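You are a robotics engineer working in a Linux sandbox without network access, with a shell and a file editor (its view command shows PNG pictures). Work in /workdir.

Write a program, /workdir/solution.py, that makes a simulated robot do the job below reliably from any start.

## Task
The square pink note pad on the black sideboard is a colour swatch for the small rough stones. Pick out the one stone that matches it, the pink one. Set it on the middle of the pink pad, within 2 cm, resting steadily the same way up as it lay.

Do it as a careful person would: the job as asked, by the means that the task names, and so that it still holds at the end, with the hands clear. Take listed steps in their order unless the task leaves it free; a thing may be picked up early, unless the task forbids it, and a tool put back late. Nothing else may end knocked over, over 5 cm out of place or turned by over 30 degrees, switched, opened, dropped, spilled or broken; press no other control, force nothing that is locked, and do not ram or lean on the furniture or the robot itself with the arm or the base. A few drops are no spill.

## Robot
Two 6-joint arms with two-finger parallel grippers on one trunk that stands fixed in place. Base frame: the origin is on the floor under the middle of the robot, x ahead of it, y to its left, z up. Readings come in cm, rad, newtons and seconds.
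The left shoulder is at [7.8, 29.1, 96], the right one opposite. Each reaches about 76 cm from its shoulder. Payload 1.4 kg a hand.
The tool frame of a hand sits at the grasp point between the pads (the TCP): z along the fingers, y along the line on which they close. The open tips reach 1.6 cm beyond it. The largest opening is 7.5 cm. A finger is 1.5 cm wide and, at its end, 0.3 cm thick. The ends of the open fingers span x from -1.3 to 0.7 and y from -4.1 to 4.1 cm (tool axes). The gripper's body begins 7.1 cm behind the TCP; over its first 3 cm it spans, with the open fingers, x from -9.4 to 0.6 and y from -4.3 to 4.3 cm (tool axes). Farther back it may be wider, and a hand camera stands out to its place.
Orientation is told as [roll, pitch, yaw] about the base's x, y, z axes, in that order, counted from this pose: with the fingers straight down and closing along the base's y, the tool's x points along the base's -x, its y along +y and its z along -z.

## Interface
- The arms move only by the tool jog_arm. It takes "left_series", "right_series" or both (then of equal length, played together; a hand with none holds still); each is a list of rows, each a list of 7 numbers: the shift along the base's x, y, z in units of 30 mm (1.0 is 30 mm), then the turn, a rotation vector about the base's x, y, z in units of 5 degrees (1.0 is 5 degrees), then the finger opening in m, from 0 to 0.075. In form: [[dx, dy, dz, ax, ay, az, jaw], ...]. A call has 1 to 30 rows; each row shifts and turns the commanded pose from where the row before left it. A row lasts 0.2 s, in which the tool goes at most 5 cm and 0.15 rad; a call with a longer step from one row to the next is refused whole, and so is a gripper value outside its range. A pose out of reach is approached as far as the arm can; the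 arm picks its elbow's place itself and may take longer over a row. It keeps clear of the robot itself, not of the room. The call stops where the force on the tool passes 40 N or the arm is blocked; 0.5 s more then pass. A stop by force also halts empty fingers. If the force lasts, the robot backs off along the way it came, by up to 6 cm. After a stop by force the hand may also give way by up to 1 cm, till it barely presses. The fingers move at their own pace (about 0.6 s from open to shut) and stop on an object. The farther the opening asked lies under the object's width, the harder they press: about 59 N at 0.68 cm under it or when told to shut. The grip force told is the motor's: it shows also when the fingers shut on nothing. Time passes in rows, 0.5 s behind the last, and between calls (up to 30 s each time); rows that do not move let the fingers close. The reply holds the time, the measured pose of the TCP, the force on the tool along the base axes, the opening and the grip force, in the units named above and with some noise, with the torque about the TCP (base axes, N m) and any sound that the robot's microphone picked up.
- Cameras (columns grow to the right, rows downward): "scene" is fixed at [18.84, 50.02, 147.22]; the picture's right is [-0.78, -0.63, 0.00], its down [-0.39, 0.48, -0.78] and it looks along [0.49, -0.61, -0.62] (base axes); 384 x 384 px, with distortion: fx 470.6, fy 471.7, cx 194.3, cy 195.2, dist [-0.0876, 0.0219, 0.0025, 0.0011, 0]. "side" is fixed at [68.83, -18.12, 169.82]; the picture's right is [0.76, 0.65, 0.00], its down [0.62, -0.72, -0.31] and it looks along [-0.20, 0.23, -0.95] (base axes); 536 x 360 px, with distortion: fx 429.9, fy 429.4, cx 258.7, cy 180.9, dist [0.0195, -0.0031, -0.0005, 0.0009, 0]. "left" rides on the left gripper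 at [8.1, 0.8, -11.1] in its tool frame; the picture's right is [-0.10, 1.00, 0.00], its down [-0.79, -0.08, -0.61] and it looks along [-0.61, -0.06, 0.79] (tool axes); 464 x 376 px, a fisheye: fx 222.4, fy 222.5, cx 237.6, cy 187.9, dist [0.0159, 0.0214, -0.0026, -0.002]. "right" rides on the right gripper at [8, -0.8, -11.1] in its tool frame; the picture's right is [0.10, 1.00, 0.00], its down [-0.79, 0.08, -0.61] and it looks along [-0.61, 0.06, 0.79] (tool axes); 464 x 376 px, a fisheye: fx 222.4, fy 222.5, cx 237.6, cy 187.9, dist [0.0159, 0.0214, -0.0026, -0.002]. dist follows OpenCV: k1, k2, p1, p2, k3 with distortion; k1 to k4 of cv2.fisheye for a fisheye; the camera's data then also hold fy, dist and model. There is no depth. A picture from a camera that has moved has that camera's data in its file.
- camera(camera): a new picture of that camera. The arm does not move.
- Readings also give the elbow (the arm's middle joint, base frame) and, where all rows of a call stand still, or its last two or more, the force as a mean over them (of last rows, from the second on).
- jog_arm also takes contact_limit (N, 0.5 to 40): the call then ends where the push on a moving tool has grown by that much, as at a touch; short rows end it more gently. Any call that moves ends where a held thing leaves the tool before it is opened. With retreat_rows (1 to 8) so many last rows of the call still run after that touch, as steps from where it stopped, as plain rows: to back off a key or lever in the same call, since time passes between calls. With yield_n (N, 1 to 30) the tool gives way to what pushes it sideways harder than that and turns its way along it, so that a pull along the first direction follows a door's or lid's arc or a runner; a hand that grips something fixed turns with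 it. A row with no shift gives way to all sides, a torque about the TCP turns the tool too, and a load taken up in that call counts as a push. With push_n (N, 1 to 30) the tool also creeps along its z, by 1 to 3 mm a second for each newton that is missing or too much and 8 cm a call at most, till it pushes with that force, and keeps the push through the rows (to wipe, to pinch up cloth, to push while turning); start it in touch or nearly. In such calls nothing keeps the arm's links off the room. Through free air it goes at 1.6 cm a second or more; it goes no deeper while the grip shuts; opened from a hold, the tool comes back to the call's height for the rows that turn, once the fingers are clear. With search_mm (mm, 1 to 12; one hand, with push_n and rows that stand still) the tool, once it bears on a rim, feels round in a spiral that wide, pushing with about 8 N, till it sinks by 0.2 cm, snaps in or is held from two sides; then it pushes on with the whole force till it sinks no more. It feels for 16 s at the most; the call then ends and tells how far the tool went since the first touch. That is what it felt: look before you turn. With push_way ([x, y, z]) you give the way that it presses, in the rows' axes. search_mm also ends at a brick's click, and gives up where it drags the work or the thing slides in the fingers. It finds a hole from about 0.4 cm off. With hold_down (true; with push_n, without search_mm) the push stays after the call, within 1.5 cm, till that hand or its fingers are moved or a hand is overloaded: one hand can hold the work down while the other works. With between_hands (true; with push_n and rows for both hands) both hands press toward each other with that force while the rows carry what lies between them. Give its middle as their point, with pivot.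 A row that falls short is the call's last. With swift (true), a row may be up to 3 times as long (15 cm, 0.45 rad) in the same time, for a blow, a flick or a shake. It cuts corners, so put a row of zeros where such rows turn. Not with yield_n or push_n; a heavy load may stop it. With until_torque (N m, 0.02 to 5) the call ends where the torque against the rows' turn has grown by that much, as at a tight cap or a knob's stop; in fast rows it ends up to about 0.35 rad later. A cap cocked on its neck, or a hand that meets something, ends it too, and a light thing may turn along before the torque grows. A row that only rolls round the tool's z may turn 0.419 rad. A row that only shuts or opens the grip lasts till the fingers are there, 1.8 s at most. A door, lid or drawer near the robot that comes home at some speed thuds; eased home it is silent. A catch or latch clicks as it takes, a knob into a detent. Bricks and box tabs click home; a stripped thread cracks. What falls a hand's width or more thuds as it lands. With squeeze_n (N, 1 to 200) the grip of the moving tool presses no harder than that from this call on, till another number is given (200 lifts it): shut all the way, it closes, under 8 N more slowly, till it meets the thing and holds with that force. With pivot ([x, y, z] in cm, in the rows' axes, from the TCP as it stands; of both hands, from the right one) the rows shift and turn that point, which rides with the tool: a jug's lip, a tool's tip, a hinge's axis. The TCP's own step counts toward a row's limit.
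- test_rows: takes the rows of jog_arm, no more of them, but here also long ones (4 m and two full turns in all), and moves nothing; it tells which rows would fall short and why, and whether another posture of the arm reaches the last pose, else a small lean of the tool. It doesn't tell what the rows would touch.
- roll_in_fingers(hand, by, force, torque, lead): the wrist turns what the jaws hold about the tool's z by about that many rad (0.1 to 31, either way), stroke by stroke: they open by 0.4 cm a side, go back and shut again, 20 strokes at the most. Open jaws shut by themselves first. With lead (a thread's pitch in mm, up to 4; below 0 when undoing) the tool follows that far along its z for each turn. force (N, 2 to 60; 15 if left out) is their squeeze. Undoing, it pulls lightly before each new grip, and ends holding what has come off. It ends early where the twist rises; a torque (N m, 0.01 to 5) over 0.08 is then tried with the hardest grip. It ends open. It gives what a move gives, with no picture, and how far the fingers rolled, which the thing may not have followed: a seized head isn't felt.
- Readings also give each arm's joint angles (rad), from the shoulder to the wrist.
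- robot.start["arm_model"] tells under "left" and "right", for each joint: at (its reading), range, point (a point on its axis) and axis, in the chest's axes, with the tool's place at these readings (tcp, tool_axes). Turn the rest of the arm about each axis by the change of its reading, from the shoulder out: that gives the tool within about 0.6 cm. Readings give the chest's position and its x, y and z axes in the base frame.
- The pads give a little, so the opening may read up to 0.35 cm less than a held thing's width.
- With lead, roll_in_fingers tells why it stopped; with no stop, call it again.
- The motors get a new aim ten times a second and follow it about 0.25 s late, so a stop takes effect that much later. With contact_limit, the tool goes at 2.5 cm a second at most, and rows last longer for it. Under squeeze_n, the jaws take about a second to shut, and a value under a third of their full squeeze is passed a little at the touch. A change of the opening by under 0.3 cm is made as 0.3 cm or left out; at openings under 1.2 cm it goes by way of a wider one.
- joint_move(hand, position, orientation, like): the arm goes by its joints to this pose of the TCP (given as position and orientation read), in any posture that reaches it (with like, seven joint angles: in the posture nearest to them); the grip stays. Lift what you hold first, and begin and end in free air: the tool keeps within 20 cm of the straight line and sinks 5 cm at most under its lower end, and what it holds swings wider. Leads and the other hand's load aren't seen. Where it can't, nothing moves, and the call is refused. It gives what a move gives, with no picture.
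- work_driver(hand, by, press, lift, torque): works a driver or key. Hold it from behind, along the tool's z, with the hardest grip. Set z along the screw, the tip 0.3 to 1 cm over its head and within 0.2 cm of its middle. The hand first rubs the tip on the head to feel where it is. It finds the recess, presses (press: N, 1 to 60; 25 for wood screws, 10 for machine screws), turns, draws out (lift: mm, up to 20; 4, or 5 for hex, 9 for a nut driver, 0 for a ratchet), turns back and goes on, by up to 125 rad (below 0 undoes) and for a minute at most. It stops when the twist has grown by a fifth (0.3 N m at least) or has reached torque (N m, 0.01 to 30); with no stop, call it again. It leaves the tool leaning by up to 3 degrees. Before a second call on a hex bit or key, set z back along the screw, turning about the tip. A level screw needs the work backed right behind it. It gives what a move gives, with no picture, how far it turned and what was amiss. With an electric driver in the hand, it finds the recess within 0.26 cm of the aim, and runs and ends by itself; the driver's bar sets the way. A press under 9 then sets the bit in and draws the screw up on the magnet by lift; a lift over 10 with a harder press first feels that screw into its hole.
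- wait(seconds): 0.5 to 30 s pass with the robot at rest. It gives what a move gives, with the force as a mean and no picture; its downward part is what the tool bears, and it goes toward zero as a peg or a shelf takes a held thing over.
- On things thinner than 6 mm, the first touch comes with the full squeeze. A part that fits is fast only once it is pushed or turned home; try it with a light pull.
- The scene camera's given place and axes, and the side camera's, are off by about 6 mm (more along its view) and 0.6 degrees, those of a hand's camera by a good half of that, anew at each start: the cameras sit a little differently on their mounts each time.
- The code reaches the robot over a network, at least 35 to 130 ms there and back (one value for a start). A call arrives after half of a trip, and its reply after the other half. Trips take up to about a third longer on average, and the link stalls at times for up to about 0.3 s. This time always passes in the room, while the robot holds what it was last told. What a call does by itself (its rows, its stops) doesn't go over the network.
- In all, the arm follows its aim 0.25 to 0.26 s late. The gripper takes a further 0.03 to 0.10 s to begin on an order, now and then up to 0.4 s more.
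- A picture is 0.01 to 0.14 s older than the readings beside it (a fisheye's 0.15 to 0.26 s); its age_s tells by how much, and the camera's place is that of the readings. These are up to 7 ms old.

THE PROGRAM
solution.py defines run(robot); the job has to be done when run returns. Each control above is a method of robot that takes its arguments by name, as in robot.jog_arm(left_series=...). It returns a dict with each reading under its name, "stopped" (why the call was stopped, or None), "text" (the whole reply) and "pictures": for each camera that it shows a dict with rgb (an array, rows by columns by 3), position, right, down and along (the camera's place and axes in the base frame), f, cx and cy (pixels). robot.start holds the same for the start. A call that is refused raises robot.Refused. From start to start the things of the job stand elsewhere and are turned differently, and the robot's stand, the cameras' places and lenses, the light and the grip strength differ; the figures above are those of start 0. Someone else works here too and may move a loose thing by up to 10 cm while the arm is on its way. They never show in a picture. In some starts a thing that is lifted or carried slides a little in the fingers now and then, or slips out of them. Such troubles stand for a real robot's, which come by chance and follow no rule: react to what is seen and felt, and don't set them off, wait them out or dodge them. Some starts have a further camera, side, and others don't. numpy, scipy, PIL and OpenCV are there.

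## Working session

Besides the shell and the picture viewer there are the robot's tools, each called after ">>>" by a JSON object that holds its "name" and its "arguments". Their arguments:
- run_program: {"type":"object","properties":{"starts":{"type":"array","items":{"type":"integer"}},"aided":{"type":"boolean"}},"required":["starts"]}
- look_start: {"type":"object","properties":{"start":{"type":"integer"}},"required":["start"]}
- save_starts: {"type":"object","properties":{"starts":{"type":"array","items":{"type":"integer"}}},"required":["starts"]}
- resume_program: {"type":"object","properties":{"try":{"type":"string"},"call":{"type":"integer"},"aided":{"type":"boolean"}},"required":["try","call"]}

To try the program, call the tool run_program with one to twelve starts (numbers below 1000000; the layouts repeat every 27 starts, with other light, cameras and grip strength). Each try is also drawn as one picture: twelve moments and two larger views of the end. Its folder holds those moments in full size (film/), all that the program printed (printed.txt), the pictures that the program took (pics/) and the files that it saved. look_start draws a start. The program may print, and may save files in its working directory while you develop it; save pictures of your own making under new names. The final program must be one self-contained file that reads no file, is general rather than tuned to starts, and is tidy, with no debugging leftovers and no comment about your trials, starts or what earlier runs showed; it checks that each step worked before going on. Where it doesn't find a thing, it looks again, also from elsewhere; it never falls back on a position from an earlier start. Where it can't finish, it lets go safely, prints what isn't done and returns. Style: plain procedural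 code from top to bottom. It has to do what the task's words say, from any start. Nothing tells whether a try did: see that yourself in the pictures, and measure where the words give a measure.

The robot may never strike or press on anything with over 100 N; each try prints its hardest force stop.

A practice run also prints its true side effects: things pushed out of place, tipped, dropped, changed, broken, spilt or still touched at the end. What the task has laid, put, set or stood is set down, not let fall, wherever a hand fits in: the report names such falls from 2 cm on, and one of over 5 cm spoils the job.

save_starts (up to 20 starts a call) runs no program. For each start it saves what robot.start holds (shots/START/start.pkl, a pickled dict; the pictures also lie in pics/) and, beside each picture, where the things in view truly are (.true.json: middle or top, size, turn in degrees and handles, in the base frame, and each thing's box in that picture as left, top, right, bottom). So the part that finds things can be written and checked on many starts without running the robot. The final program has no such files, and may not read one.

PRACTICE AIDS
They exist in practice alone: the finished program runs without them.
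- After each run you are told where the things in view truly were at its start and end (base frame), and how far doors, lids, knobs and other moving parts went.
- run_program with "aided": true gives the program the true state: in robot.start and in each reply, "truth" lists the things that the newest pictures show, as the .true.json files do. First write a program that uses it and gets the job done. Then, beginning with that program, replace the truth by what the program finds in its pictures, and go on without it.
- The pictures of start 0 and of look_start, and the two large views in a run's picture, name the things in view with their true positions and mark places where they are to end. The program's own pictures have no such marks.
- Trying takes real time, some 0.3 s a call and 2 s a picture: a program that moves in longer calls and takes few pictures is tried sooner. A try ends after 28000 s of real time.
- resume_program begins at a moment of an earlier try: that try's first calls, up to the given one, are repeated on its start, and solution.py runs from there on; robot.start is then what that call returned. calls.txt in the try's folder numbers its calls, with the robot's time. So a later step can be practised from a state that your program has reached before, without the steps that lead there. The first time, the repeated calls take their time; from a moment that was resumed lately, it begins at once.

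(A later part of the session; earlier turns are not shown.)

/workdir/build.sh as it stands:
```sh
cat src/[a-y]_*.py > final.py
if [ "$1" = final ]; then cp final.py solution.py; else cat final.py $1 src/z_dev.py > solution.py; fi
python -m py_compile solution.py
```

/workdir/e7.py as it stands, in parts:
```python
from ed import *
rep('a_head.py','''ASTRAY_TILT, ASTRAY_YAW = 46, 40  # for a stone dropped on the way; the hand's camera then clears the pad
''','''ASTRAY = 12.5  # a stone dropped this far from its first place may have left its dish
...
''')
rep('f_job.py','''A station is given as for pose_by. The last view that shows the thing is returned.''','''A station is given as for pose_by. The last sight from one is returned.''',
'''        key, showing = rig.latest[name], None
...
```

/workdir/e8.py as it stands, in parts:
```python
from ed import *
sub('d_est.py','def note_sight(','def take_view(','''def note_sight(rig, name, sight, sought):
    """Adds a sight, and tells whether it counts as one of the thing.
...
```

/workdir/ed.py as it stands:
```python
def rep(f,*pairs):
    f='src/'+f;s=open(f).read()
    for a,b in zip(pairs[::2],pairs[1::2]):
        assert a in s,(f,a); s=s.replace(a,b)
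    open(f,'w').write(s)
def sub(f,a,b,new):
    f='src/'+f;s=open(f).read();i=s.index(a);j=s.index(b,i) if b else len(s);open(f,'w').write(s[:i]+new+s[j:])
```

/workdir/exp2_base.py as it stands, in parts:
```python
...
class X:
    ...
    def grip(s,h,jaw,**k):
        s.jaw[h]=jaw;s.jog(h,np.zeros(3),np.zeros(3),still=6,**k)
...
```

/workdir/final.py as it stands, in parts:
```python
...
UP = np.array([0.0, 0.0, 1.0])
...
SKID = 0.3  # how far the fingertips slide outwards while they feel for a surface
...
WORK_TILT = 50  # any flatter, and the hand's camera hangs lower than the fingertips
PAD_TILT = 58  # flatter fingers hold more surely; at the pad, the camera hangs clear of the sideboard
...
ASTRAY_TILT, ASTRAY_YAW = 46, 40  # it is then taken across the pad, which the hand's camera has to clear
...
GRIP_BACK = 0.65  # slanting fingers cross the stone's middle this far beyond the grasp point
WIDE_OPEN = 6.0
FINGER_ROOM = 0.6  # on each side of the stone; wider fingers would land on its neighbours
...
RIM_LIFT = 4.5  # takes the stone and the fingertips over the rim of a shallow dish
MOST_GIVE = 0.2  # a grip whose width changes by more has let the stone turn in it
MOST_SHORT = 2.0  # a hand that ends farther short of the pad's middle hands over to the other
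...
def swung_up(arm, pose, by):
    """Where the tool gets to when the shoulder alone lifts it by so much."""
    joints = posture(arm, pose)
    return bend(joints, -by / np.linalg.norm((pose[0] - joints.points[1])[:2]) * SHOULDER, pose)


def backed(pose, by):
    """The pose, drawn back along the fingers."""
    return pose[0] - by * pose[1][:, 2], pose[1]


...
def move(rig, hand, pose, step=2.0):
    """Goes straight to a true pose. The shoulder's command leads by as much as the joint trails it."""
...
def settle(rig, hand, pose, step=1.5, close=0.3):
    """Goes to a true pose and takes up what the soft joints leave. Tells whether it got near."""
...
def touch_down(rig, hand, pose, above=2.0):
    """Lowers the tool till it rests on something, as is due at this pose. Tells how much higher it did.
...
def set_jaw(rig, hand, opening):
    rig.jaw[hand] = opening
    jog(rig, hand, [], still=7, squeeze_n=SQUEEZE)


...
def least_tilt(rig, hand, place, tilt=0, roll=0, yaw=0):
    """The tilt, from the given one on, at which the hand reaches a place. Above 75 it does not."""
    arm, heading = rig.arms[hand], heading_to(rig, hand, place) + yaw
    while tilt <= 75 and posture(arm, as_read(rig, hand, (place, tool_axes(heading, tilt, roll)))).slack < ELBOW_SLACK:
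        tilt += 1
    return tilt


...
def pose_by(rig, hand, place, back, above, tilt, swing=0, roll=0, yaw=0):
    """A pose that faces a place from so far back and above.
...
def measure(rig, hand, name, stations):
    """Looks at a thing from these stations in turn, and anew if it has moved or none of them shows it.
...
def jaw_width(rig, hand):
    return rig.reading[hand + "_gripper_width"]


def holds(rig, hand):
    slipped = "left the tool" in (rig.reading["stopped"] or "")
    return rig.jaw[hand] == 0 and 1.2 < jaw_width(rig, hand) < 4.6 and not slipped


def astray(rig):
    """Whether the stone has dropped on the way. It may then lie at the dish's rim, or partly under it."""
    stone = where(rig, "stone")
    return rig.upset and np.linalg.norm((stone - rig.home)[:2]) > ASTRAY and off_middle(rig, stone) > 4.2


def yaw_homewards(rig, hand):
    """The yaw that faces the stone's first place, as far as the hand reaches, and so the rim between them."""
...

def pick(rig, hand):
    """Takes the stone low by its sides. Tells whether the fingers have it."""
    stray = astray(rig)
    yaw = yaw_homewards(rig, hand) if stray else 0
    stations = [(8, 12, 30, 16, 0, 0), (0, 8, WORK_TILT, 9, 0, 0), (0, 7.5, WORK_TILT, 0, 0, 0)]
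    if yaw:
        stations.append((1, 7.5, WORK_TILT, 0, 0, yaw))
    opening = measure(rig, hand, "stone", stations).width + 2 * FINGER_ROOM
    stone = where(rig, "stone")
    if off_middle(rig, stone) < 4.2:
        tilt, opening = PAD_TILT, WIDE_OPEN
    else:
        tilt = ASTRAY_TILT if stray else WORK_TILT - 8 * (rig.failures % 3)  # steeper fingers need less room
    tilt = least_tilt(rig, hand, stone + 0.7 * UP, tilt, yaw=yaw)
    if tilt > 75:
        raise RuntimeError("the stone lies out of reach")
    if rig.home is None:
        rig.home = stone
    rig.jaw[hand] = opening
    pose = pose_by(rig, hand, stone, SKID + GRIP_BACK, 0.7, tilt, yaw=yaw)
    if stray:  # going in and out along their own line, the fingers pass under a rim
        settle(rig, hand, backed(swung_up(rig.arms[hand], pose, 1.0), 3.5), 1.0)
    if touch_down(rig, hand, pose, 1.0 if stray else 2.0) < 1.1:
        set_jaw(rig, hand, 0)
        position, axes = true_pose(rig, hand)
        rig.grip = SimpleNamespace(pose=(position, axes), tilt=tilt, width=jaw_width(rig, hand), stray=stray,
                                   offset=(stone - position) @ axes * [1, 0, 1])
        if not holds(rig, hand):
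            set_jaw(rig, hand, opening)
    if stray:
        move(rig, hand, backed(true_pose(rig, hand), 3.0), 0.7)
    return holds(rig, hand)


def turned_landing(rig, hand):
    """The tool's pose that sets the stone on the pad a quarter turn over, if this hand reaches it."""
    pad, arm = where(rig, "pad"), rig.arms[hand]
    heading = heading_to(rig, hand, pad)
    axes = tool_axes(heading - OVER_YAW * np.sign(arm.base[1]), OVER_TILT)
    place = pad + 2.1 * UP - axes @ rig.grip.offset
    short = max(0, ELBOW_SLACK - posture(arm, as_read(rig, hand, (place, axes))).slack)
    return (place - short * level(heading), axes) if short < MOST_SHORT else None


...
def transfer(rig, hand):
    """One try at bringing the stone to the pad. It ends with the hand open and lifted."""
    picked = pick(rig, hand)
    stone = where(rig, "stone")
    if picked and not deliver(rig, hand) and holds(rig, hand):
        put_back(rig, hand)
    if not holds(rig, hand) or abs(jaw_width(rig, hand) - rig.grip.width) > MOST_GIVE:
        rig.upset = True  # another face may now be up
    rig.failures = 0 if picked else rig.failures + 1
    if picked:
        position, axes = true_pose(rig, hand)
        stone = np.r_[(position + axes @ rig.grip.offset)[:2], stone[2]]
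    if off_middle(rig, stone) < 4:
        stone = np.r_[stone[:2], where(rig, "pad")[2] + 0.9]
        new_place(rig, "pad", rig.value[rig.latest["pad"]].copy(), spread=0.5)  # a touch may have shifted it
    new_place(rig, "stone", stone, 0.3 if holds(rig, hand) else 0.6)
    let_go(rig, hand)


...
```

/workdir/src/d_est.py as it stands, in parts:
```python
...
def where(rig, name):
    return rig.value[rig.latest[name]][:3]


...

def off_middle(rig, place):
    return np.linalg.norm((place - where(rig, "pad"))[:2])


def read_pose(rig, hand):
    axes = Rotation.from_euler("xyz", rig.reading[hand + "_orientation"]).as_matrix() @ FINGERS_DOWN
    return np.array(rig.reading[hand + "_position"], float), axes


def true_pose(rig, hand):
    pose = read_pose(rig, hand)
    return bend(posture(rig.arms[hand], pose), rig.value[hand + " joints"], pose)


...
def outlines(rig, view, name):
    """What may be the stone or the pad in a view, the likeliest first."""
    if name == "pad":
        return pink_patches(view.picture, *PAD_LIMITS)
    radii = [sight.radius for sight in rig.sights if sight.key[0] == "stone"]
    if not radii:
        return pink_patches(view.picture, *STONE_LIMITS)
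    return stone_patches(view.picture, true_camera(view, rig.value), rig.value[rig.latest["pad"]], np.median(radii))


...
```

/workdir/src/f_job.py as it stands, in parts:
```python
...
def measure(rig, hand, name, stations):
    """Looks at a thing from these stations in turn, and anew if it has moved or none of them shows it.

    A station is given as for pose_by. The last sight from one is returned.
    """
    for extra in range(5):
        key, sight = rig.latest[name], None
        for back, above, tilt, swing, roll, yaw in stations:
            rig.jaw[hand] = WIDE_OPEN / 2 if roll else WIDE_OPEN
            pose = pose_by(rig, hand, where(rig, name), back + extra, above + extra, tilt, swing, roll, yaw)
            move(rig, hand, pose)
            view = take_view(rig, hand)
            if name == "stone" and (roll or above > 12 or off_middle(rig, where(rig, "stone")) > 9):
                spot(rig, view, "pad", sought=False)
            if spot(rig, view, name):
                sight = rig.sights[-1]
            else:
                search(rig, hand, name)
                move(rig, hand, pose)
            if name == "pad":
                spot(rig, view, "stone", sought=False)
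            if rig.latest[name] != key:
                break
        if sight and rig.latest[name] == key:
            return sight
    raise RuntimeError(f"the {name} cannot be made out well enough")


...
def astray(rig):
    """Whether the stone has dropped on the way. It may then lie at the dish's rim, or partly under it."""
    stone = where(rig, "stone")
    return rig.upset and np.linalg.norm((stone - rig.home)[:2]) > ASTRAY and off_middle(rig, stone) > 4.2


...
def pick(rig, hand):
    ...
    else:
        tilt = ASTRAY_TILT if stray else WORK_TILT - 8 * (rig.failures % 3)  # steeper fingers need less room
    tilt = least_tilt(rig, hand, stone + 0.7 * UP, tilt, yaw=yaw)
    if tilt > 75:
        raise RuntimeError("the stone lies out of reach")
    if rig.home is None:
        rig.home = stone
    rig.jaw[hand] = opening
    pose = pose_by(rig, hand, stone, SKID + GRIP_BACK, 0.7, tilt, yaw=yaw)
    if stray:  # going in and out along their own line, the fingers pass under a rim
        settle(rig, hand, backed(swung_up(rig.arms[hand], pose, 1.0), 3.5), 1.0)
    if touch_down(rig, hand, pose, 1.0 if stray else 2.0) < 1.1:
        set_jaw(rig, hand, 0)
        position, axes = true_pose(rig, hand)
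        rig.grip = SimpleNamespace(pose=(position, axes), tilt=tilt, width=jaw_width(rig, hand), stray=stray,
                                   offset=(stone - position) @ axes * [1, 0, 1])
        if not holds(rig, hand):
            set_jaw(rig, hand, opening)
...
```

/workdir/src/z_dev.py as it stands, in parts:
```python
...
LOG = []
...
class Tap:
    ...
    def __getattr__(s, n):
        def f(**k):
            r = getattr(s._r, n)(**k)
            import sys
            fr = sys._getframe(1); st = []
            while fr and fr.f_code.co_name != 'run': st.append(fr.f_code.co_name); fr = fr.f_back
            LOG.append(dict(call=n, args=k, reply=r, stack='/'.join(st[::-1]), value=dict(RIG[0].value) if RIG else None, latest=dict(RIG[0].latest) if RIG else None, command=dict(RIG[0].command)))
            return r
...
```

```bash
cd /workdir && export OMP_NUM_THREADS=1 OPENBLAS_NUM_THREADS=1; cat > e9.py <<'E'
from ed import *
rep('f_job.py','''    pose = pose_by(rig, hand, stone, SKID + GRIP_BACK, 0.7, tilt, yaw=yaw)
''','''    back = GRIP_BACK if stray or rig.failures else GRIP_BACK + SKID  # a grip too far back squeezes the stone out
    pose = pose_by(rig, hand, stone, back, 0.7, tilt, yaw=yaw)
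''',
'''        if sight and rig.latest[name] == key:
            return sight
''','''        if rig.latest[name] == key and (sight or astray(rig)):  # a rim may hide it from all of them
            return sight or rig.sights[-1]
''')
E
python e9.py; F='s/transfer\/f\///; s/measure\/measure/m/; s/ dq.*//; s/lag \[[^]]*\]//'; python an.py 033_start62 j 59 62 | sed "$F" | cut -c1-150;  python an.py 033_start91 j 84 90 | sed "$F" | cut -c1-150; python an.py 033_start57 j 57 60 | sed "$F" | cut -c1-150; python an.py 033_start57 j 112 118 | sed "$F" | cut -c1-150; python an.py 033_start54 j 22 30 | sed "$F" | cut -c1-150
```

```text
59 r pick/f/touch_down [50.4 -2.3 83.8] t46 w 4.8  st [50.3, -1.3, 83.0] 0  
60 r pick/set_jaw [50.4 -2.3 83.9] t46 w 3.5  st [50.7, -1.4, 83.0] 1  
61 r pick [49.8 -4.1 86.0] t46 w 0.0  st [50.3, -1.9, 83.0] 0 stopped in row 6 (right hand): the held thing left the tool; 
62 r transfer/let_go/set_jaw [49.8 -4.1 85.9] t46 w 4.0  st [50.3, -1.9, 83.0] 0  
84 r pick/f/touch_down [62.1 -1.8 83.8] t46 w 4.51  st [62.9, -1.3, 83.0] 0  
85 r pick/set_jaw [62.2 -1.8 83.8] t46 w 3.03  st [63.0, -1.4, 83.0] 0  
86 r pick [60.2 -2.8 85.7] t45 w 3.03  st [61.0, -2.4, 84.7] 1  
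87 r deliver/rise/settle/settle [60.5 -2.7 88.0] t47 w 2.07  st [59.4, -3.4, 83.0] 0 stopped in row 4 (right hand): the held thing left the tool; 
88 r transfer/let_go/set_jaw [60.4 -2.7 87.9] t47 w 4.0  st [59.4, -3.4, 83.0] 0  
89 r transfer/let_go/rise/settle/settle [60.7 -2.5 93.7] t53 w 4.0  st [59.4, -3.4, 83.0] 0  
90 r f/survey/measure [ 47.8  -9.1 100.0] t30 w 5.99  st [59.4, -3.4, 83.0] 0  
57 r pick/f/touch_down [60.1  0.5 83.6] t46 w 4.7  st [59.5, 1.1, 83.1] 117  
58 r pick/set_jaw [60.1  0.5 83.7] t46 w 2.92  st [59.3, 1.7, 83.2] 120  
59 r pick [59.4 -0.5 85.2] t47 w 0.0  st [58.6, 2.0, 83.1] 117 stopped in row 3 (right hand): the held thing left the tool; 
60 r transfer/let_go/set_jaw [59.4 -0.6 85.2] t47 w 4.0  st [58.6, 2.0, 83.1] 117  
112 r pick/f/touch_down [60.0  2.5 83.4] t45 w 3.86  st [59.8, 3.3, 83.1] 117  
113 r pick/set_jaw [60.0  2.6 83.6] t45 w 1.76  st [60.1, 4.0, 83.5] 95  
114 r pick [58.5  1.0 85.6] t45 w 1.76  st [58.4, 2.6, 85.5] 94  
115 r deliver/rise/settle/settle [58.6  1.1 87.9] t46 w 1.76  st [58.6, 2.7, 87.9] 93  
116 r deliver/settle/settle [61.2 -9.2 88.1] t50 w 0.38  st [69.1, -4.8, 83.2] 8 stopped in row 10 (right hand): the held thing left the tool 
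117 r transfer/let_go/set_jaw [61.2 -9.2 88.1] t50 w 4.0  st [69.1, -5.1, 83.0] 0  
118 r transfer/let_go/rise/settle/settle [61.7 -9.0 94.0] t56 w 4.0  st [69.1, -5.1, 83.0] 0  
22 l pick/f/touch_down [65.2 16.3 82.8] t51 w 4.19  st [66.4, 16.1, 83.5] 0  
23 l pick/f/touch_down [65.3 16.4 83.0] t51 w 4.19  st [66.4, 16.1, 83.5] 0  
24 l pick/set_jaw [65.3 16.3 83.0] t51 w 2.82  st [66.3, 15.9, 83.5] 0  
25 l deliver/rise/settle/settle [65.7 16.2 86.8] t54 w 2.82  st [66.7, 15.9, 87.2] 3  
26 l deliver/rise/settle/settle [66.1 16.2 87.6] t55 w 2.82  st [67.0, 15.9, 88.0] 4  
27 l deliver/settle/settle [64.0  1.2 87.1] t49 w 2.82  st [64.9, 1.1, 87.5] 2  
28 l deliver/settle/set_jaw [64.0  1.2 87.2] t50 w 4.53  st [24.8, 2.8, 1.0] 0  
29 l transfer/let_go/rise/settle/settle [64.5  1.0 92.7] t54 w 4.53  st [24.8, 2.8, 1.0] 0  
30 l transfer/let_go/rise/settle/settle [64.6  1.0 93.2] t55 w 4.53  st [24.8, 2.8, 1.0] 0  
```

```bash
cd /workdir && export OMP_NUM_THREADS=1 OPENBLAS_NUM_THREADS=1; cat > e10.py <<'E'
from ed import *
rep('d_est.py','''def off_middle(''','''def stone_radius(rig):
    return np.median([sight.radius for sight in rig.sights if sight.key[0] == "stone"])


def off_middle(''',
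'''    radii = [sight.radius for sight in rig.sights if sight.key[0] == "stone"]
    if not radii:
''','''    if "stone" not in rig.latest:
''','np.median(radii))','stone_radius(rig))')
rep('a_head.py','''MOST_GIVE =''','''LEAST_GRIP = 0.75  # of the stone's width; a narrower grip has caught only an edge of it
MOST_GIVE =''')
sub('f_job.py','def pick(','def turned_landing(','''def pick(rig, hand):
    """Takes the stone low by its sides. Tells whether the fingers have it."""
    stray = astray(rig)
    yaw = yaw_homewards(rig, hand) if stray else 0
    stations = [(8, 12, 30, 16, 0, 0), (0, 8, WORK_TILT, 9, 0, 0), (0, 7.5, WORK_TILT, 0, 0, 0)]
    if yaw:
        stations.append((1, 7.5, WORK_TILT, 0, 0, yaw))
    width = measure(rig, hand, "stone", stations).width
    stone, opening = where(rig, "stone"), width + 2 * FINGER_ROOM
    if rig.home is None:
        rig.home = stone
    if on_pad(rig, stone):
        tilt, opening = PAD_TILT, WIDE_OPEN
    else:
        tilt = ASTRAY_TILT if stray else WORK_TILT - 8 * (rig.failures % 3)  # steeper fingers need less room
    if least_tilt(rig, hand, stone + 0.7 * UP, tilt, yaw=yaw) > 75:
        raise RuntimeError("the stone lies out of reach")
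    back = GRIP_BACK if stray or rig.failures else GRIP_BACK + SKID  # a grip too far back squeezes the stone out
    pose = pose_by(rig, hand, stone, back, 0.7, least_tilt(rig, hand, stone + 0.7 * UP, tilt, yaw=yaw), yaw=yaw)
    rig.jaw[hand] = opening
    if stray:  # going in and out along their own line, the fingers pass under a rim
        settle(rig, hand, backed(swung_up(rig.arms[hand], pose, 1.0), 3.5), 1.0)
    if touch_down(rig, hand, pose, 1.0 if stray else 2.0) < 1.1:
        set_jaw(rig, hand, 0)
        position, axes = true_pose(rig, hand)
        rig.grip = SimpleNamespace(pose=(position, axes), tilt=tilt, width=jaw_width(rig, hand), stray=stray,
                                   offset=(stone - position) @ axes * [1, 0, 1])
        if not holds(rig, hand) or rig.grip.width < LEAST_GRIP * min(width, 2 * stone_radius(rig)):
            set_jaw(rig, hand, opening)
    if stray:
        move(rig, hand, backed(true_pose(rig, hand), 3.0), 0.7)
    return holds(rig, hand)


''')
rep('f_job.py','''    if least_tilt(rig, hand, stone + 0.7 * UP, tilt, yaw=yaw) > 75:
''','''    tilt = least_tilt(rig, hand, stone + 0.7 * UP, tilt, yaw=yaw)
    if tilt > 75:
''','0.7, least_tilt(rig, hand, stone + 0.7 * UP, tilt, yaw=yaw), yaw=yaw)','0.7, tilt, yaw=yaw)',
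'and off_middle(rig, stone) > 4.2','and not on_pad(rig, stone)',
'    if off_middle(rig, stone) < 4:\n','    if on_pad(rig, stone):\n')
rep('d_est.py','''def read_pose(''','''def on_pad(rig, place):
    return off_middle(rig, place) < 0.56 * rig.value[rig.latest["pad"]][4]


def read_pose(''')
rep('z_dev.py','''            LOG.append(dict(call=n''','''            LOG.append(dict(call=n''')
E
python e10.py && sh build.sh && awk 'length>120' final.py; wc -l final.py
```

```text
920 final.py
```

>>> {"name": "run_program", "arguments": {"starts": [100,101,102,103,104,105,106,107,108,109,110,111]}}

```text
start 100: the program ran to its end; ended at 307 s after 159 calls; force stops 0; side effects: none; picture: runs/034_start100/film.png
truly, at the start (base frame, cm): rhodonite stone middle [66.4, 16.1, 83.5], turned -144.0 degrees; sticky notes middle [61.8, -12.0, 82.5], turned -168.0 degrees; quartz stone middle [64.7, 11.1, 83.5], turned -72.0 degrees; coral piece middle [63.4, 31.3, 86.8], turned -90.0 degrees; stone dish middle [69.0, 12.5, 83.9], turned -90.0 degrees; malachite stone middle [59.5, -30.0, 82.9], turned -90.0 degrees; quartz stone middle [69.0, 8.0, 83.7], turned 0.0 degrees
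truly, at the end (base frame, cm): rhodonite stone middle [61.7, -11.9, 84.0], turned -173.0 degrees; sticky notes middle [61.8, -12.0, 82.5], turned -168.0 degrees; malachite stone middle [59.5, -30.0, 82.9], turned -90.0 degrees; coral piece middle [63.4, 31.3, 86.8], turned -90.0 degrees; table flag middle [66.5, -35.7, 105.5], turned 40.0 degrees; pyrite cluster middle [62.9, -42.5, 83.9], turned -90.0 degrees
truly, parts that move: salt lamp switch turns from 0 (shut) to 50 (open) degrees: 50 at the start, 50 to 50 on the way, 50 at the end; black sideboard top drawer slides from 0 (shut) to 280 (open) mm: 0 at the start, 0 to 0 on the way, 0 at the end
l off 28.3
; l down 0.2; UNDELIVERED LOST; l off 20.7
; like 0.91; l down 1.0; UNDELIVERED LOST; l off 21.7
; like 0.89; l down 0.7; MOVED pad [ 0.15 -1.08  0.  ] t 168.4; l down 0.9; l off 1.4
; r off 1.8
; r down -0.0; r down -0.2; r off 0.1
;

start 101: the program ran to its end; ended at 88 s after 45 calls; force stops 0; side effects: none; picture: runs/034_start101/film.png
truly, at the start (base frame, cm): rhodonite stone middle [66.4, 16.1, 83.5], turned -144.0 degrees; sticky notes middle [62.6, -6.6, 82.5], turned 98.0 degrees; coral piece middle [63.4, 31.3, 86.8], turned -90.0 degrees; quartz stone middle [64.7, 11.1, 83.5], turned -72.0 degrees; malachite stone middle [59.5, -30.0, 82.9], turned -90.0 degrees; stone dish middle [69.0, 12.5, 83.9], turned -90.0 degrees; quartz stone middle [69.0, 8.0, 83.7], turned 0.0 degrees
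truly, at the end (base frame, cm): rhodonite stone middle [62.7, -6.5, 84.0], turned -171.0 degrees; sticky notes middle [62.6, -6.6, 82.5], turned 98.0 degrees; malachite stone middle [59.5, -30.0, 82.9], turned -90.0 degrees; coral piece middle [63.4, 31.3, 86.8], turned -90.0 degrees; table flag middle [66.5, -35.7, 105.5], turned 40.0 degrees; pyrite cluster middle [62.9, -42.5, 83.9], turned -90.0 degrees; small pot middle [60.5, -53.0, 85.1], turned -90.0 degrees
truly, parts that move: salt lamp switch turns from 0 (shut) to 50 (open) degrees: 50 at the start, 50 to 50 on the way, 50 at the end; black sideboard top drawer slides from 0 (shut) to 280 (open) mm: 0 at the start, 0 to 0 on the way, 0 at the end
l off 23.3
; l down 0.3; l down 0.2; l off 0.1
;

start 102: the program ran to its end; ended at 100 s after 52 calls; force stops 0; side effects: none; picture: runs/034_start102/film.png
truly, at the start (base frame, cm): rhodonite stone middle [61.4, 11.1, 83.5], turned -144.0 degrees; sticky notes middle [55.3, -22.2, 82.5], turned 35.0 degrees; malachite stone middle [54.5, -35.0, 82.9], turned -90.0 degrees; coral piece middle [58.4, 26.3, 86.8], turned -90.0 degrees; table flag middle [61.5, -40.7, 105.5], turned 40.0 degrees; quartz stone middle [59.7, 6.1, 83.5], turned -72.0 degrees; salt lamp middle [71.0, -17.5, 92.2], turned -90.0 degrees; pile of bulletins middle [68.9, 46.1, 86.3], turned -93.0 degrees; quartz stone middle [64.0, 3.0, 83.7], turned 0.0 degrees; document folder middle [69.0, 46.0, 83.7], turned -88.0 degrees
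truly, at the end (base frame, cm): rhodonite stone middle [55.1, -21.9, 84.0], turned 175.0 degrees; sticky notes middle [55.3, -22.2, 82.5], turned 35.0 degrees; malachite stone middle [54.5, -35.0, 82.9], turned -90.0 degrees; coral piece middle [58.4, 26.3, 86.8], turned -90.0 degrees; table flag middle [61.5, -40.7, 105.5], turned 40.0 degrees; pyrite cluster middle [57.8, -47.5, 83.9], turned -90.0 degrees; small pot middle [55.5, -58.0, 85.1], turned -90.0 degrees
truly, parts that move: salt lamp switch turns from 0 (shut) to 50 (open) degrees: 50 at the start, 50 to 50 on the way, 50 at the end; black sideboard top drawer slides from 0 (shut) to 280 (open) mm: 0 at the start, 0 to 0 on the way, 0 at the end
l off 33.4
; l down 0.4; l down 0.1; l off 0.6
;

start 103: the program ran to its end; ended at 99 s after 53 calls; force stops 0; side effects: none; picture: runs/034_start103/film.png
truly, at the start (base frame, cm): rhodonite stone middle [61.4, 16.1, 83.5], turned -144.0 degrees; sticky notes middle [55.3, -14.3, 82.5], turned -125.0 degrees; malachite stone middle [54.5, -30.0, 82.9], turned -90.0 degrees; coral piece middle [58.4, 31.3, 86.8], turned -90.0 degrees; table flag middle [61.5, -35.7, 105.5], turned 40.0 degrees; quartz stone middle [59.7, 11.1, 83.5], turned -72.0 degrees; salt lamp middle [71.0, -12.5, 92.2], turned -90.0 degrees; quartz stone middle [64.0, 8.0, 83.7], turned 0.0 degrees; pyrite cluster middle [57.8, -42.5, 83.9], turned -90.0 degrees
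truly, at the end (base frame, cm): rhodonite stone middle [55.4, -14.4, 84.0], turned 179.0 degrees; sticky notes middle [55.3, -14.3, 82.5], turned -125.0 degrees; malachite stone middle [54.5, -30.0, 82.9], turned -90.0 degrees; coral piece middle [58.4, 31.3, 86.8], turned -90.0 degrees; table flag middle [61.5, -35.7, 105.5], turned 40.0 degrees; pyrite cluster middle [57.8, -42.5, 83.9], turned -90.0 degrees; small pot middle [55.5, -53.0, 85.1], turned -90.0 degrees; quartz stone middle [59.7, 11.1, 83.5], turned -72.0 degrees; table flag middle [63.5, -51.2, 105.5], turned 40.0 degrees
truly, parts that move: black sideboard top drawer slides from 0 (shut) to 280 (open) mm: 0 at the start, 0 to 0 on the way, 0 at the end; salt lamp switch turns from 0 (shut) to 50 (open) degrees: 50 at the start, 50 to 50 on the way, 50 at the end
l off 31.2
; l down -0.0; l down 0.2; l off 0.1
;

start 104: the program ran to its end; ended at 100 s after 52 calls; force stops 0; side effects: none; picture: runs/034_start104/film.png
truly, at the start (base frame, cm): rhodonite stone middle [66.4, 6.1, 83.5], turned -144.0 degrees; sticky notes middle [59.1, -18.1, 82.5], turned 179.0 degrees; quartz stone middle [64.7, 1.1, 83.5], turned -72.0 degrees; malachite stone middle [59.5, -40.0, 82.9], turned -90.0 degrees; coral piece middle [63.4, 21.3, 86.8], turned -90.0 degrees; quartz stone middle [69.0, -2.0, 83.7], turned 0.0 degrees
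truly, at the end (base frame, cm): rhodonite stone middle [59.3, -17.9, 84.0], turned -179.0 degrees; sticky notes middle [59.1, -18.1, 82.5], turned 179.0 degrees; malachite stone middle [59.5, -40.0, 82.9], turned -90.0 degrees; coral piece middle [63.4, 21.3, 86.8], turned -90.0 degrees; table flag middle [66.5, -45.7, 105.5], turned 40.0 degrees
truly, parts that move: salt lamp switch turns from 0 (shut) to 50 (open) degrees: 50 at the start, 50 to 50 on the way, 50 at the end; black sideboard top drawer slides from 0 (shut) to 280 (open) mm: 0 at the start, 0 to 0 on the way, 0 at the end
l off 25.2
; l down -0.1; l down -0.1; l off 0.4
;

start 105: the program ran to its end; ended at 97 s after 50 calls; force stops 0; side effects: none; picture: runs/034_start105/film.png
truly, at the start (base frame, cm): rhodonite stone middle [66.4, 6.1, 83.5], turned -144.0 degrees; sticky notes middle [61.2, -18.2, 82.5], turned -85.0 degrees; malachite stone middle [59.5, -40.0, 82.9], turned -90.0 degrees; quartz stone middle [64.7, 1.1, 83.5], turned -72.0 degrees; coral piece middle [63.4, 21.3, 86.8], turned -90.0 degrees
truly, at the end (base frame, cm): rhodonite stone middle [61.3, -18.3, 84.0], turned -176.0 degrees; sticky notes middle [61.2, -18.2, 82.5], turned -85.0 degrees; malachite stone middle [59.5, -40.0, 82.9], turned -90.0 degrees; coral piece middle [63.4, 21.3, 86.8], turned -90.0 degrees; table flag middle [66.5, -45.7, 105.5], turned 40.0 degrees
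truly, parts that move: salt lamp switch turns from 0 (shut) to 50 (open) degrees: 50 at the start, 50 to 50 on the way, 50 at the end; black sideboard top drawer slides from 0 (shut) to 280 (open) mm: 0 at the start, 0 to 0 on the way, 0 at the end
l off 24.9
; l down -0.3; l down -0.4; l off 0.2
;

start 106: the program ran to its end; ended at 99 s after 51 calls; force stops 0; side effects: none; picture: runs/034_start106/film.png
truly, at the start (base frame, cm): rhodonite stone middle [61.4, 16.1, 83.5], turned -144.0 degrees; sticky notes middle [56.9, -13.1, 82.5], turned 142.0 degrees; quartz stone middle [59.7, 11.1, 83.5], turned -72.0 degrees; coral piece middle [58.4, 31.3, 86.8], turned -90.0 degrees; stone dish middle [64.0, 12.5, 83.9], turned -90.0 degrees; quartz stone middle [64.0, 8.0, 83.7], turned 0.0 degrees; malachite stone middle [54.5, -30.0, 82.9], turned -90.0 degrees; obsidian stone middle [66.6, 16.1, 83.6], turned 144.0 degrees; agate stone middle [68.3, 11.1, 83.4], turned 72.0 degrees
truly, at the end (base frame, cm): rhodonite stone middle [57.1, -13.1, 84.0], turned -171.0 degrees; sticky notes middle [56.9, -13.1, 82.5], turned 142.0 degrees; malachite stone middle [54.5, -30.0, 82.9], turned -90.0 degrees; coral piece middle [58.4, 31.3, 86.8], turned -90.0 degrees; table flag middle [61.5, -35.7, 105.5], turned 40.0 degrees; pyrite cluster middle [57.8, -42.5, 83.9], turned -90.0 degrees; small pot middle [55.5, -53.0, 85.1], turned -90.0 degrees; quartz stone middle [59.7, 11.1, 83.5], turned -72.0 degrees; table flag middle [63.5, -51.2, 105.5], turned 40.0 degrees
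truly, parts that move: black sideboard top drawer slides from 0 (shut) to 280 (open) mm: 0 at the start, 0 to 0 on the way, 0 at the end
l off 29.4
; l down 0.3; l down -0.1; l off 0.2
;

start 107: the program ran to its end; ended at 104 s after 53 calls; force stops 0; side effects: none; picture: runs/034_start107/film.png
truly, at the start (base frame, cm): rhodonite stone middle [66.4, 11.1, 83.5], turned -144.0 degrees; sticky notes middle [60.8, -17.0, 82.5], turned -52.0 degrees; coral piece middle [63.4, 26.3, 86.8], turned -90.0 degrees; quartz stone middle [64.7, 6.1, 83.5], turned -72.0 degrees; stone dish middle [69.0, 7.5, 83.9], turned -90.0 degrees; quartz stone middle [69.0, 3.0, 83.7], turned 0.0 degrees
truly, at the end (base frame, cm): rhodonite stone middle [60.7, -17.3, 84.0], turned -176.0 degrees; sticky notes middle [60.8, -17.0, 82.5], turned -52.0 degrees; malachite stone middle [59.5, -35.0, 82.9], turned -90.0 degrees; coral piece middle [63.4, 26.3, 86.8], turned -90.0 degrees; table flag middle [66.5, -40.7, 105.5], turned 40.0 degrees; pyrite cluster middle [62.9, -47.5, 83.9], turned -90.0 degrees
truly, parts that move: salt lamp switch turns from 0 (shut) to 50 (open) degrees: 50 at the start, 50 to 50 on the way, 50 at the end; black sideboard top drawer slides from 0 (shut) to 280 (open) mm: 0 at the start, 0 to 0 on the way, 0 at the end
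l off 28.9
; l down -0.0; l down 0.3; l off 0.4
;

start 108: the program ran to its end; ended at 107 s after 56 calls; force stops 0; side effects: none; picture: runs/034_start108/film.png
truly, at the start (base frame, cm): rhodonite stone middle [66.4, 16.1, 83.5], turned -144.0 degrees; sticky notes middle [62.3, -16.8, 82.5], turned -86.0 degrees; quartz stone middle [64.7, 11.1, 83.5], turned -72.0 degrees; coral piece middle [63.4, 31.3, 86.8], turned -90.0 degrees; stone dish middle [69.0, 12.5, 83.9], turned -90.0 degrees; quartz stone middle [69.0, 8.0, 83.7], turned 0.0 degrees; malachite stone middle [59.5, -30.0, 82.9], turned -90.0 degrees; obsidian stone middle [71.6, 16.1, 83.6], turned 144.0 degrees
truly, at the end (base frame, cm): rhodonite stone middle [62.2, -16.5, 84.0], turned -178.0 degrees; sticky notes middle [62.3, -16.8, 82.5], turned -86.0 degrees; malachite stone middle [59.5, -30.0, 82.9], turned -90.0 degrees; coral piece middle [63.4, 31.3, 86.8], turned -90.0 degrees; table flag middle [66.5, -35.7, 105.5], turned 40.0 degrees; pyrite cluster middle [62.8, -42.5, 83.9], turned -90.0 degrees
truly, parts that move: salt lamp switch turns from 0 (shut) to 50 (open) degrees: 50 at the start, 50 to 50 on the way, 50 at the end; black sideboard top drawer slides from 0 (shut) to 280 (open) mm: 0 at the start, 0 to 0 on the way, 0 at the end
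l off 33.2
; l down 0.4; l down 0.5; l off 0.5
;

start 109: the program ran to its end; ended at 94 s after 47 calls; force stops 0; side effects: none; picture: runs/034_start109/film.png
truly, at the start (base frame, cm): rhodonite stone middle [66.4, 11.1, 83.5], turned -144.0 degrees; sticky notes middle [60.0, -12.9, 82.5], turned 85.0 degrees; coral piece middle [63.4, 26.3, 86.8], turned -90.0 degrees
truly, at the end (base frame, cm): rhodonite stone middle [59.8, -12.9, 84.0], turned -177.0 degrees; sticky notes middle [60.2, -13.1, 82.5], turned 85.0 degrees; malachite stone middle [59.5, -35.0, 82.9], turned -90.0 degrees; coral piece middle [63.4, 26.3, 86.8], turned -90.0 degrees; table flag middle [66.5, -40.7, 105.5], turned 40.0 degrees; pyrite cluster middle [62.8, -47.5, 83.9], turned -90.0 degrees
truly, parts that move: salt lamp switch turns from 0 (shut) to 50 (open) degrees: 50 at the start, 50 to 50 on the way, 50 at the end; black sideboard top drawer slides from 0 (shut) to 280 (open) mm: 0 at the start, 0 to 0 on the way, 0 at the end
l off 24.8
; l down 0.0; l down -0.2; l off 0.5
;

start 110: the program ran to its end; ended at 106 s after 55 calls; force stops 0; side effects: none; picture: runs/034_start110/film.png
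truly, at the start (base frame, cm): rhodonite stone middle [66.4, 11.1, 83.5], turned -144.0 degrees; sticky notes middle [61.9, -13.7, 82.5], turned -160.0 degrees; malachite stone middle [59.5, -35.0, 82.9], turned -90.0 degrees; coral piece middle [63.4, 26.3, 86.8], turned -90.0 degrees; quartz stone middle [64.7, 6.1, 83.5], turned -72.0 degrees
truly, at the end (base frame, cm): rhodonite stone middle [61.4, -13.7, 84.0], turned -178.0 degrees; sticky notes middle [61.9, -13.8, 82.5], turned -160.0 degrees; malachite stone middle [59.5, -35.0, 82.9], turned -90.0 degrees; coral piece middle [63.4, 26.3, 86.8], turned -90.0 degrees; table flag middle [66.5, -40.7, 105.5], turned 40.0 degrees; pyrite cluster middle [62.8, -47.5, 83.9], turned -90.0 degrees
truly, parts that move: black sideboard top drawer slides from 0 (shut) to 280 (open) mm: 0 at the start, 0 to 0 on the way, 0 at the end
l off 24.8
; l down -0.2; l down -0.3; l off 0.7
;

start 111: the program ran to its end; ended at 89 s after 47 calls; force stops 0; side effects: none; picture: runs/034_start111/film.png
truly, at the start (base frame, cm): rhodonite stone middle [66.4, 16.1, 83.5], turned -144.0 degrees; sticky notes middle [60.2, -9.5, 82.5], turned 42.0 degrees; malachite stone middle [59.5, -30.0, 82.9], turned -90.0 degrees; quartz stone middle [64.7, 11.1, 83.5], turned -72.0 degrees; coral piece middle [63.4, 31.3, 86.8], turned -90.0 degrees; stone dish middle [69.0, 12.5, 83.9], turned -90.0 degrees; quartz stone middle [69.0, 8.0, 83.7], turned 0.0 degrees; table flag middle [66.5, -35.7, 105.5], turned 40.0 degrees
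truly, at the end (base frame, cm): rhodonite stone middle [60.0, -9.3, 84.0], turned -173.0 degrees; sticky notes middle [60.2, -9.5, 82.5], turned 42.0 degrees; malachite stone middle [59.5, -30.0, 82.9], turned -90.0 degrees; coral piece middle [63.4, 31.3, 86.8], turned -90.0 degrees; table flag middle [66.5, -35.7, 105.5], turned 40.0 degrees; pyrite cluster middle [62.8, -42.5, 83.9], turned -90.0 degrees; small pot middle [60.5, -53.0, 85.1], turned -90.0 degrees
truly, parts that move: black sideboard top drawer slides from 0 (shut) to 280 (open) mm: 0 at the start, 0 to 0 on the way, 0 at the end
l off 26.2
; l down 0.0; l down -0.1; l off 0.4
;
```

```bash
cd /workdir && export OMP_NUM_THREADS=1 OPENBLAS_NUM_THREADS=1; cp -r src src_v8; python an.py 034_start100 n | cut -c1-130; python an.py 034_start100 j | grep -E "set_jaw|left the" | sed 's/lag \[[^]]*\] st \[0, 0, 0\] 0//' | cut -c1-130
```

```text
0    scene ('pad', 6) dm 0.1 err [ 62.1 -11.6  82.7] [7.3] dq [-0.0  0.0 -0.0  0.0 -0.0  0.0]
0    scene ('stone', 7) dm 0.0 err [66.7 16.3 84.0] [] dq [ 0.0 -0.0  0.0 -0.0 -0.0 -0.0]
3    left ('pad', 6) dm 1.3 err [ 61.7 -12.3  81.5] [7.5] dq [-0.0 -1.6  0.8 -1.4 -0.1 -0.7]
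3    left ('stone', 7) dm 1.1 err [66.0 16.1 82.5] [] dq [-0.5 -1.4  0.7 -1.7 -0.3  0.0]
5    left ('pad', 6) dm 2.1 err [ 61.4 -11.9  82.1] [7.4] dq [-0.1 -0.9  0.4 -1.7  0.3 -1.0]
7    left ('stone', 7) dm 2.9 err [66.0 16.0 82.3] [] dq [-0.3 -0.7  0.3 -1.6  0.2 -1.1]
9    left ('stone', 7) dm 1.6 err [65.9 16.1 82.8] [] dq [-0.1 -0.5  0.1 -1.9  0.7 -0.5]
11    left ('pad', 6) dm 6.2 err [ 61.8 -12.6  81.7] [7.5] dq [-0.7 -0.7  1.1 -2.9  0.2 -0.9]
11    left ('stone', 7) dm 1.0 err [66.3 15.8 82.4] [] dq [-0.6 -0.7  1.3 -3.3  0.2 -0.8]
13    left ('stone', 7) dm 2.3 err [66.4 15.7 82.4] [] dq [-0.7 -0.3  0.9 -3.3  0.1 -0.6]
29    left ('pad', 6) dm 4.4 err [ 62.0 -12.7  81.6] [7.6] dq [-0.7 -0.2  0.7 -3.4  0.0 -0.6]
29    left ('stone', 14) dm 0.2 err [63.8  7.9 82.4] [] dq [-0.7 -0.2  0.7 -3.4  0.0 -0.6]
31    left ('pad', 6) dm 1.2 err [ 62.0 -12.7  81.7] [7.6] dq [-0.7 -0.3  0.8 -3.5  0.1 -0.5]
31    left ('stone', 14) dm 0.7 err [63.5  7.9 82.7] [] dq [-0.7 -0.1  0.7 -3.6  0.1 -0.5]
33    left ('stone', 14) dm 2.0 err [63.8  7.9 82.6] [] dq [-0.7 -0.1  0.7 -3.6  0.1 -0.5]
35    left ('pad', 6) dm 10.9 err [ 62.3 -12.7  81.5] [7.6] dq [-0.7  0.4 -0.3 -3.1 -0.1 -0.3]
35    left ('stone', 14) dm 0.1 err [64.0  8.0 82.7] [] dq [-0.7  0.4 -0.4 -3.1 -0.1 -0.3]
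37    left ('pad', 6) dm 4.2 err [ 62.4 -12.8  81.4] [7.6] dq [-0.9  0.5 -0.4 -3.1 -0.3 -0.4]
37    left ('stone', 14) dm 0.4 err [63.9  7.8 82.8] [] dq [-0.9  0.5 -0.3 -3.3 -0.3 -0.4]
39    left ('pad', 6) dm 2.0 err [ 62.5 -12.8  81.4] [7.6] dq [-0.9  0.6 -0.4 -3.3 -0.3 -0.3]
39    left ('stone', 14) dm 0.6 err [64.0  7.9 82.7] [] dq [-0.9  0.5 -0.4 -3.3 -0.3 -0.3]
55    left ('pad', 6) dm 2.4 err [ 62.5 -12.8  81.5] [7.6] dq [-0.9  0.5 -0.3 -3.4 -0.4 -0.4]
55    left ('stone', 21) dm 0.0 err [63.7  8.7 82.7] [] dq [-0.9  0.5 -0.3 -3.4 -0.4 -0.4]
57    left ('pad', 6) dm 4.6 err [ 62.5 -12.9  81.5] [7.6] dq [-0.9  0.4 -0.3 -3.4 -0.3 -0.3]
57    left ('stone', 21) dm 0.4 err [63.3  8.8 83.0] [] dq [-0.9  0.6 -0.4 -3.4 -0.3 -0.3]
59    left ('stone', 21) dm 2.0 err [63.5  8.8 82.9] [] dq [-0.9  0.6 -0.4 -3.4 -0.3 -0.3]
61    left ('pad', 6) dm 6.9 err [ 62.6 -12.9  81.4] [7.6] dq [-0.9  0.8 -0.8 -3.2 -0.3 -0.2]
61    left ('stone', 21) dm 0.5 err [63.6  8.8 82.9] [] dq [-0.9  0.8 -0.8 -3.2 -0.4 -0.2]
63    left ('pad', 6) dm 2.7 err [ 62.7 -13.0  81.4] [7.6] dq [-0.9  0.8 -0.9 -3.2 -0.4 -0.2]
63    left ('stone', 21) dm 0.4 err [63.6  8.7 82.9] [] dq [-0.9  0.8 -0.8 -3.3 -0.4 -0.2]
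65    left ('pad', 6) dm 1.0 err [ 62.7 -13.0  81.4] [7.6] dq [-0.9  0.8 -0.8 -3.3 -0.4 -0.2]
65    left ('stone', 21) dm 2.1 err [63.8  8.8 82.8] [] dq [-0.9  0.7 -0.8 -3.2 -0.4 -0.3]
82    left ('pad', 29) dm 0.0 err [ 62.8 -14.0  81.5] [7.6] dq [-0.9  0.7 -0.8 -3.2 -0.4 -0.3]
84    left ('pad', 29) dm 3.0 err [ 62.0 -12.8  81.5] [7.6] dq [-1.0  1.3 -1.0 -3.2 -0.5 -0.3]
102    left ('pad', 31) dm 4.3 err [ 62.0 -12.8  81.5] [7.5] dq [-1.0  1.3 -1.0 -3.2 -0.5 -0.2]
102    left ('stone', 32) dm 0.0 err [ 63.3 -13.6  82.9] [] dq [-1.0  1.3 -1.0 -3.2 -0.5 -0.2]
104    left ('pad', 31) dm 3.5 err [ 62.0 -12.8  81.5] [7.5] dq [-1.1  1.3 -1.1 -3.1 -0.6 -0.3]
104    left ('stone', 32) dm 0.0 err [ 63.2 -13.6  82.9] [] dq [-1.1  1.3 -1.1 -3.1 -0.6 -0.3]
108    right ('pad', 31) dm 3.1 err [ 62.1 -12.7  81.5] [7.5] dq [-0.4 -0.4  0.3 -0.1  1.1  1.4]
108    right ('stone', 32) dm 1.0 err [ 63.5 -13.7  82.8] [] dq [-0.4 -0.5  0.4 -0.1  1.1  1.4]
110    right ('pad', 31) dm 5.8 err [ 62.1 -12.6  81.5] [7.5] dq [-0.5 -0.2  0.6 -0.7  1.0  1.4]
110    right ('stone', 32) dm 0.4 err [ 63.6 -13.6  82.7] [] dq [-0.5 -0.2  0.6 -0.8  0.9  1.6]
112    right ('stone', 32) dm 2.1 err [ 63.6 -13.7  82.7] [] dq [-0.7  0.4 -0.0 -0.5  0.7  3.0]
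114    right ('stone', 32) dm 0.6 err [ 63.6 -13.7  82.8] [] dq [-0.6  0.5  0.0 -0.7  0.8  3.2]
116    right ('stone', 32) dm 0.6 err [ 63.6 -13.6  82.8] [] dq [-0.6  0.6 -0.0 -0.8  0.9  3.1]
135    right ('pad', 31) dm 2.5 err [ 62.1 -12.5  81.5] [7.5] dq [-0.7  0.6 -0.0 -1.0  0.7  2.8]
155    right ('pad', 41) dm 1.2 err [ 62.0 -12.7  81.5] [7.5] dq [-0.6  0.7 -0.1 -1.0  0.7  2.8]
155    right ('stone', 42) dm 0.0 err [ 62.0 -12.6  82.9] [] dq [-0.6  0.7 -0.1 -1.0  0.7  2.8]
157    right ('pad', 41) dm 0.7 err [ 62.0 -12.7  81.5] [7.5] dq [-0.6  0.7 -0.0 -1.1  0.7  2.8]
157    right ('stone', 42) dm 0.0 err [ 62.0 -12.6  82.9] [] dq [-0.6  0.7 -0.0 -1.0  0.7  2.8]
23 l transfer/f/pick/set_jaw [65.9 15.7 83.3] t51 w 2.85   
25 l transfer/f/deliver/settle [63.8 -0.1 87.5] t53 w 0.04  stopped in row 12 (left hand): the held thing left the tool; 
26 l transfer/let_go/set_jaw [63.8 -0.0 87.5] t53 w 4.03   
50 l transfer/f/pick/set_jaw [64.0  7.8 84.2] t52 w 2.74   
51 l transfer/f/deliver/rise/settle [64.5  7.6 88.4] t56 w 1.06  stopped in row 6 (left hand): the held thing left the tool;  
52 l transfer/let_go/set_jaw [64.5  7.6 88.5] t56 w 3.99   
77 l transfer/f/pick/set_jaw [63.8  8.9 84.0] t53 w 2.77   
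98 l transfer/let_go/set_jaw [ 62.3 -13.2  84.0] t58 w 4.29   
131 r transfer/f/pick/set_jaw [ 63.1 -13.6  83.5] t59 w 2.96   
152 r transfer/let_go/set_jaw [ 61.6 -12.7  83.5] t58 w 4.45   
```

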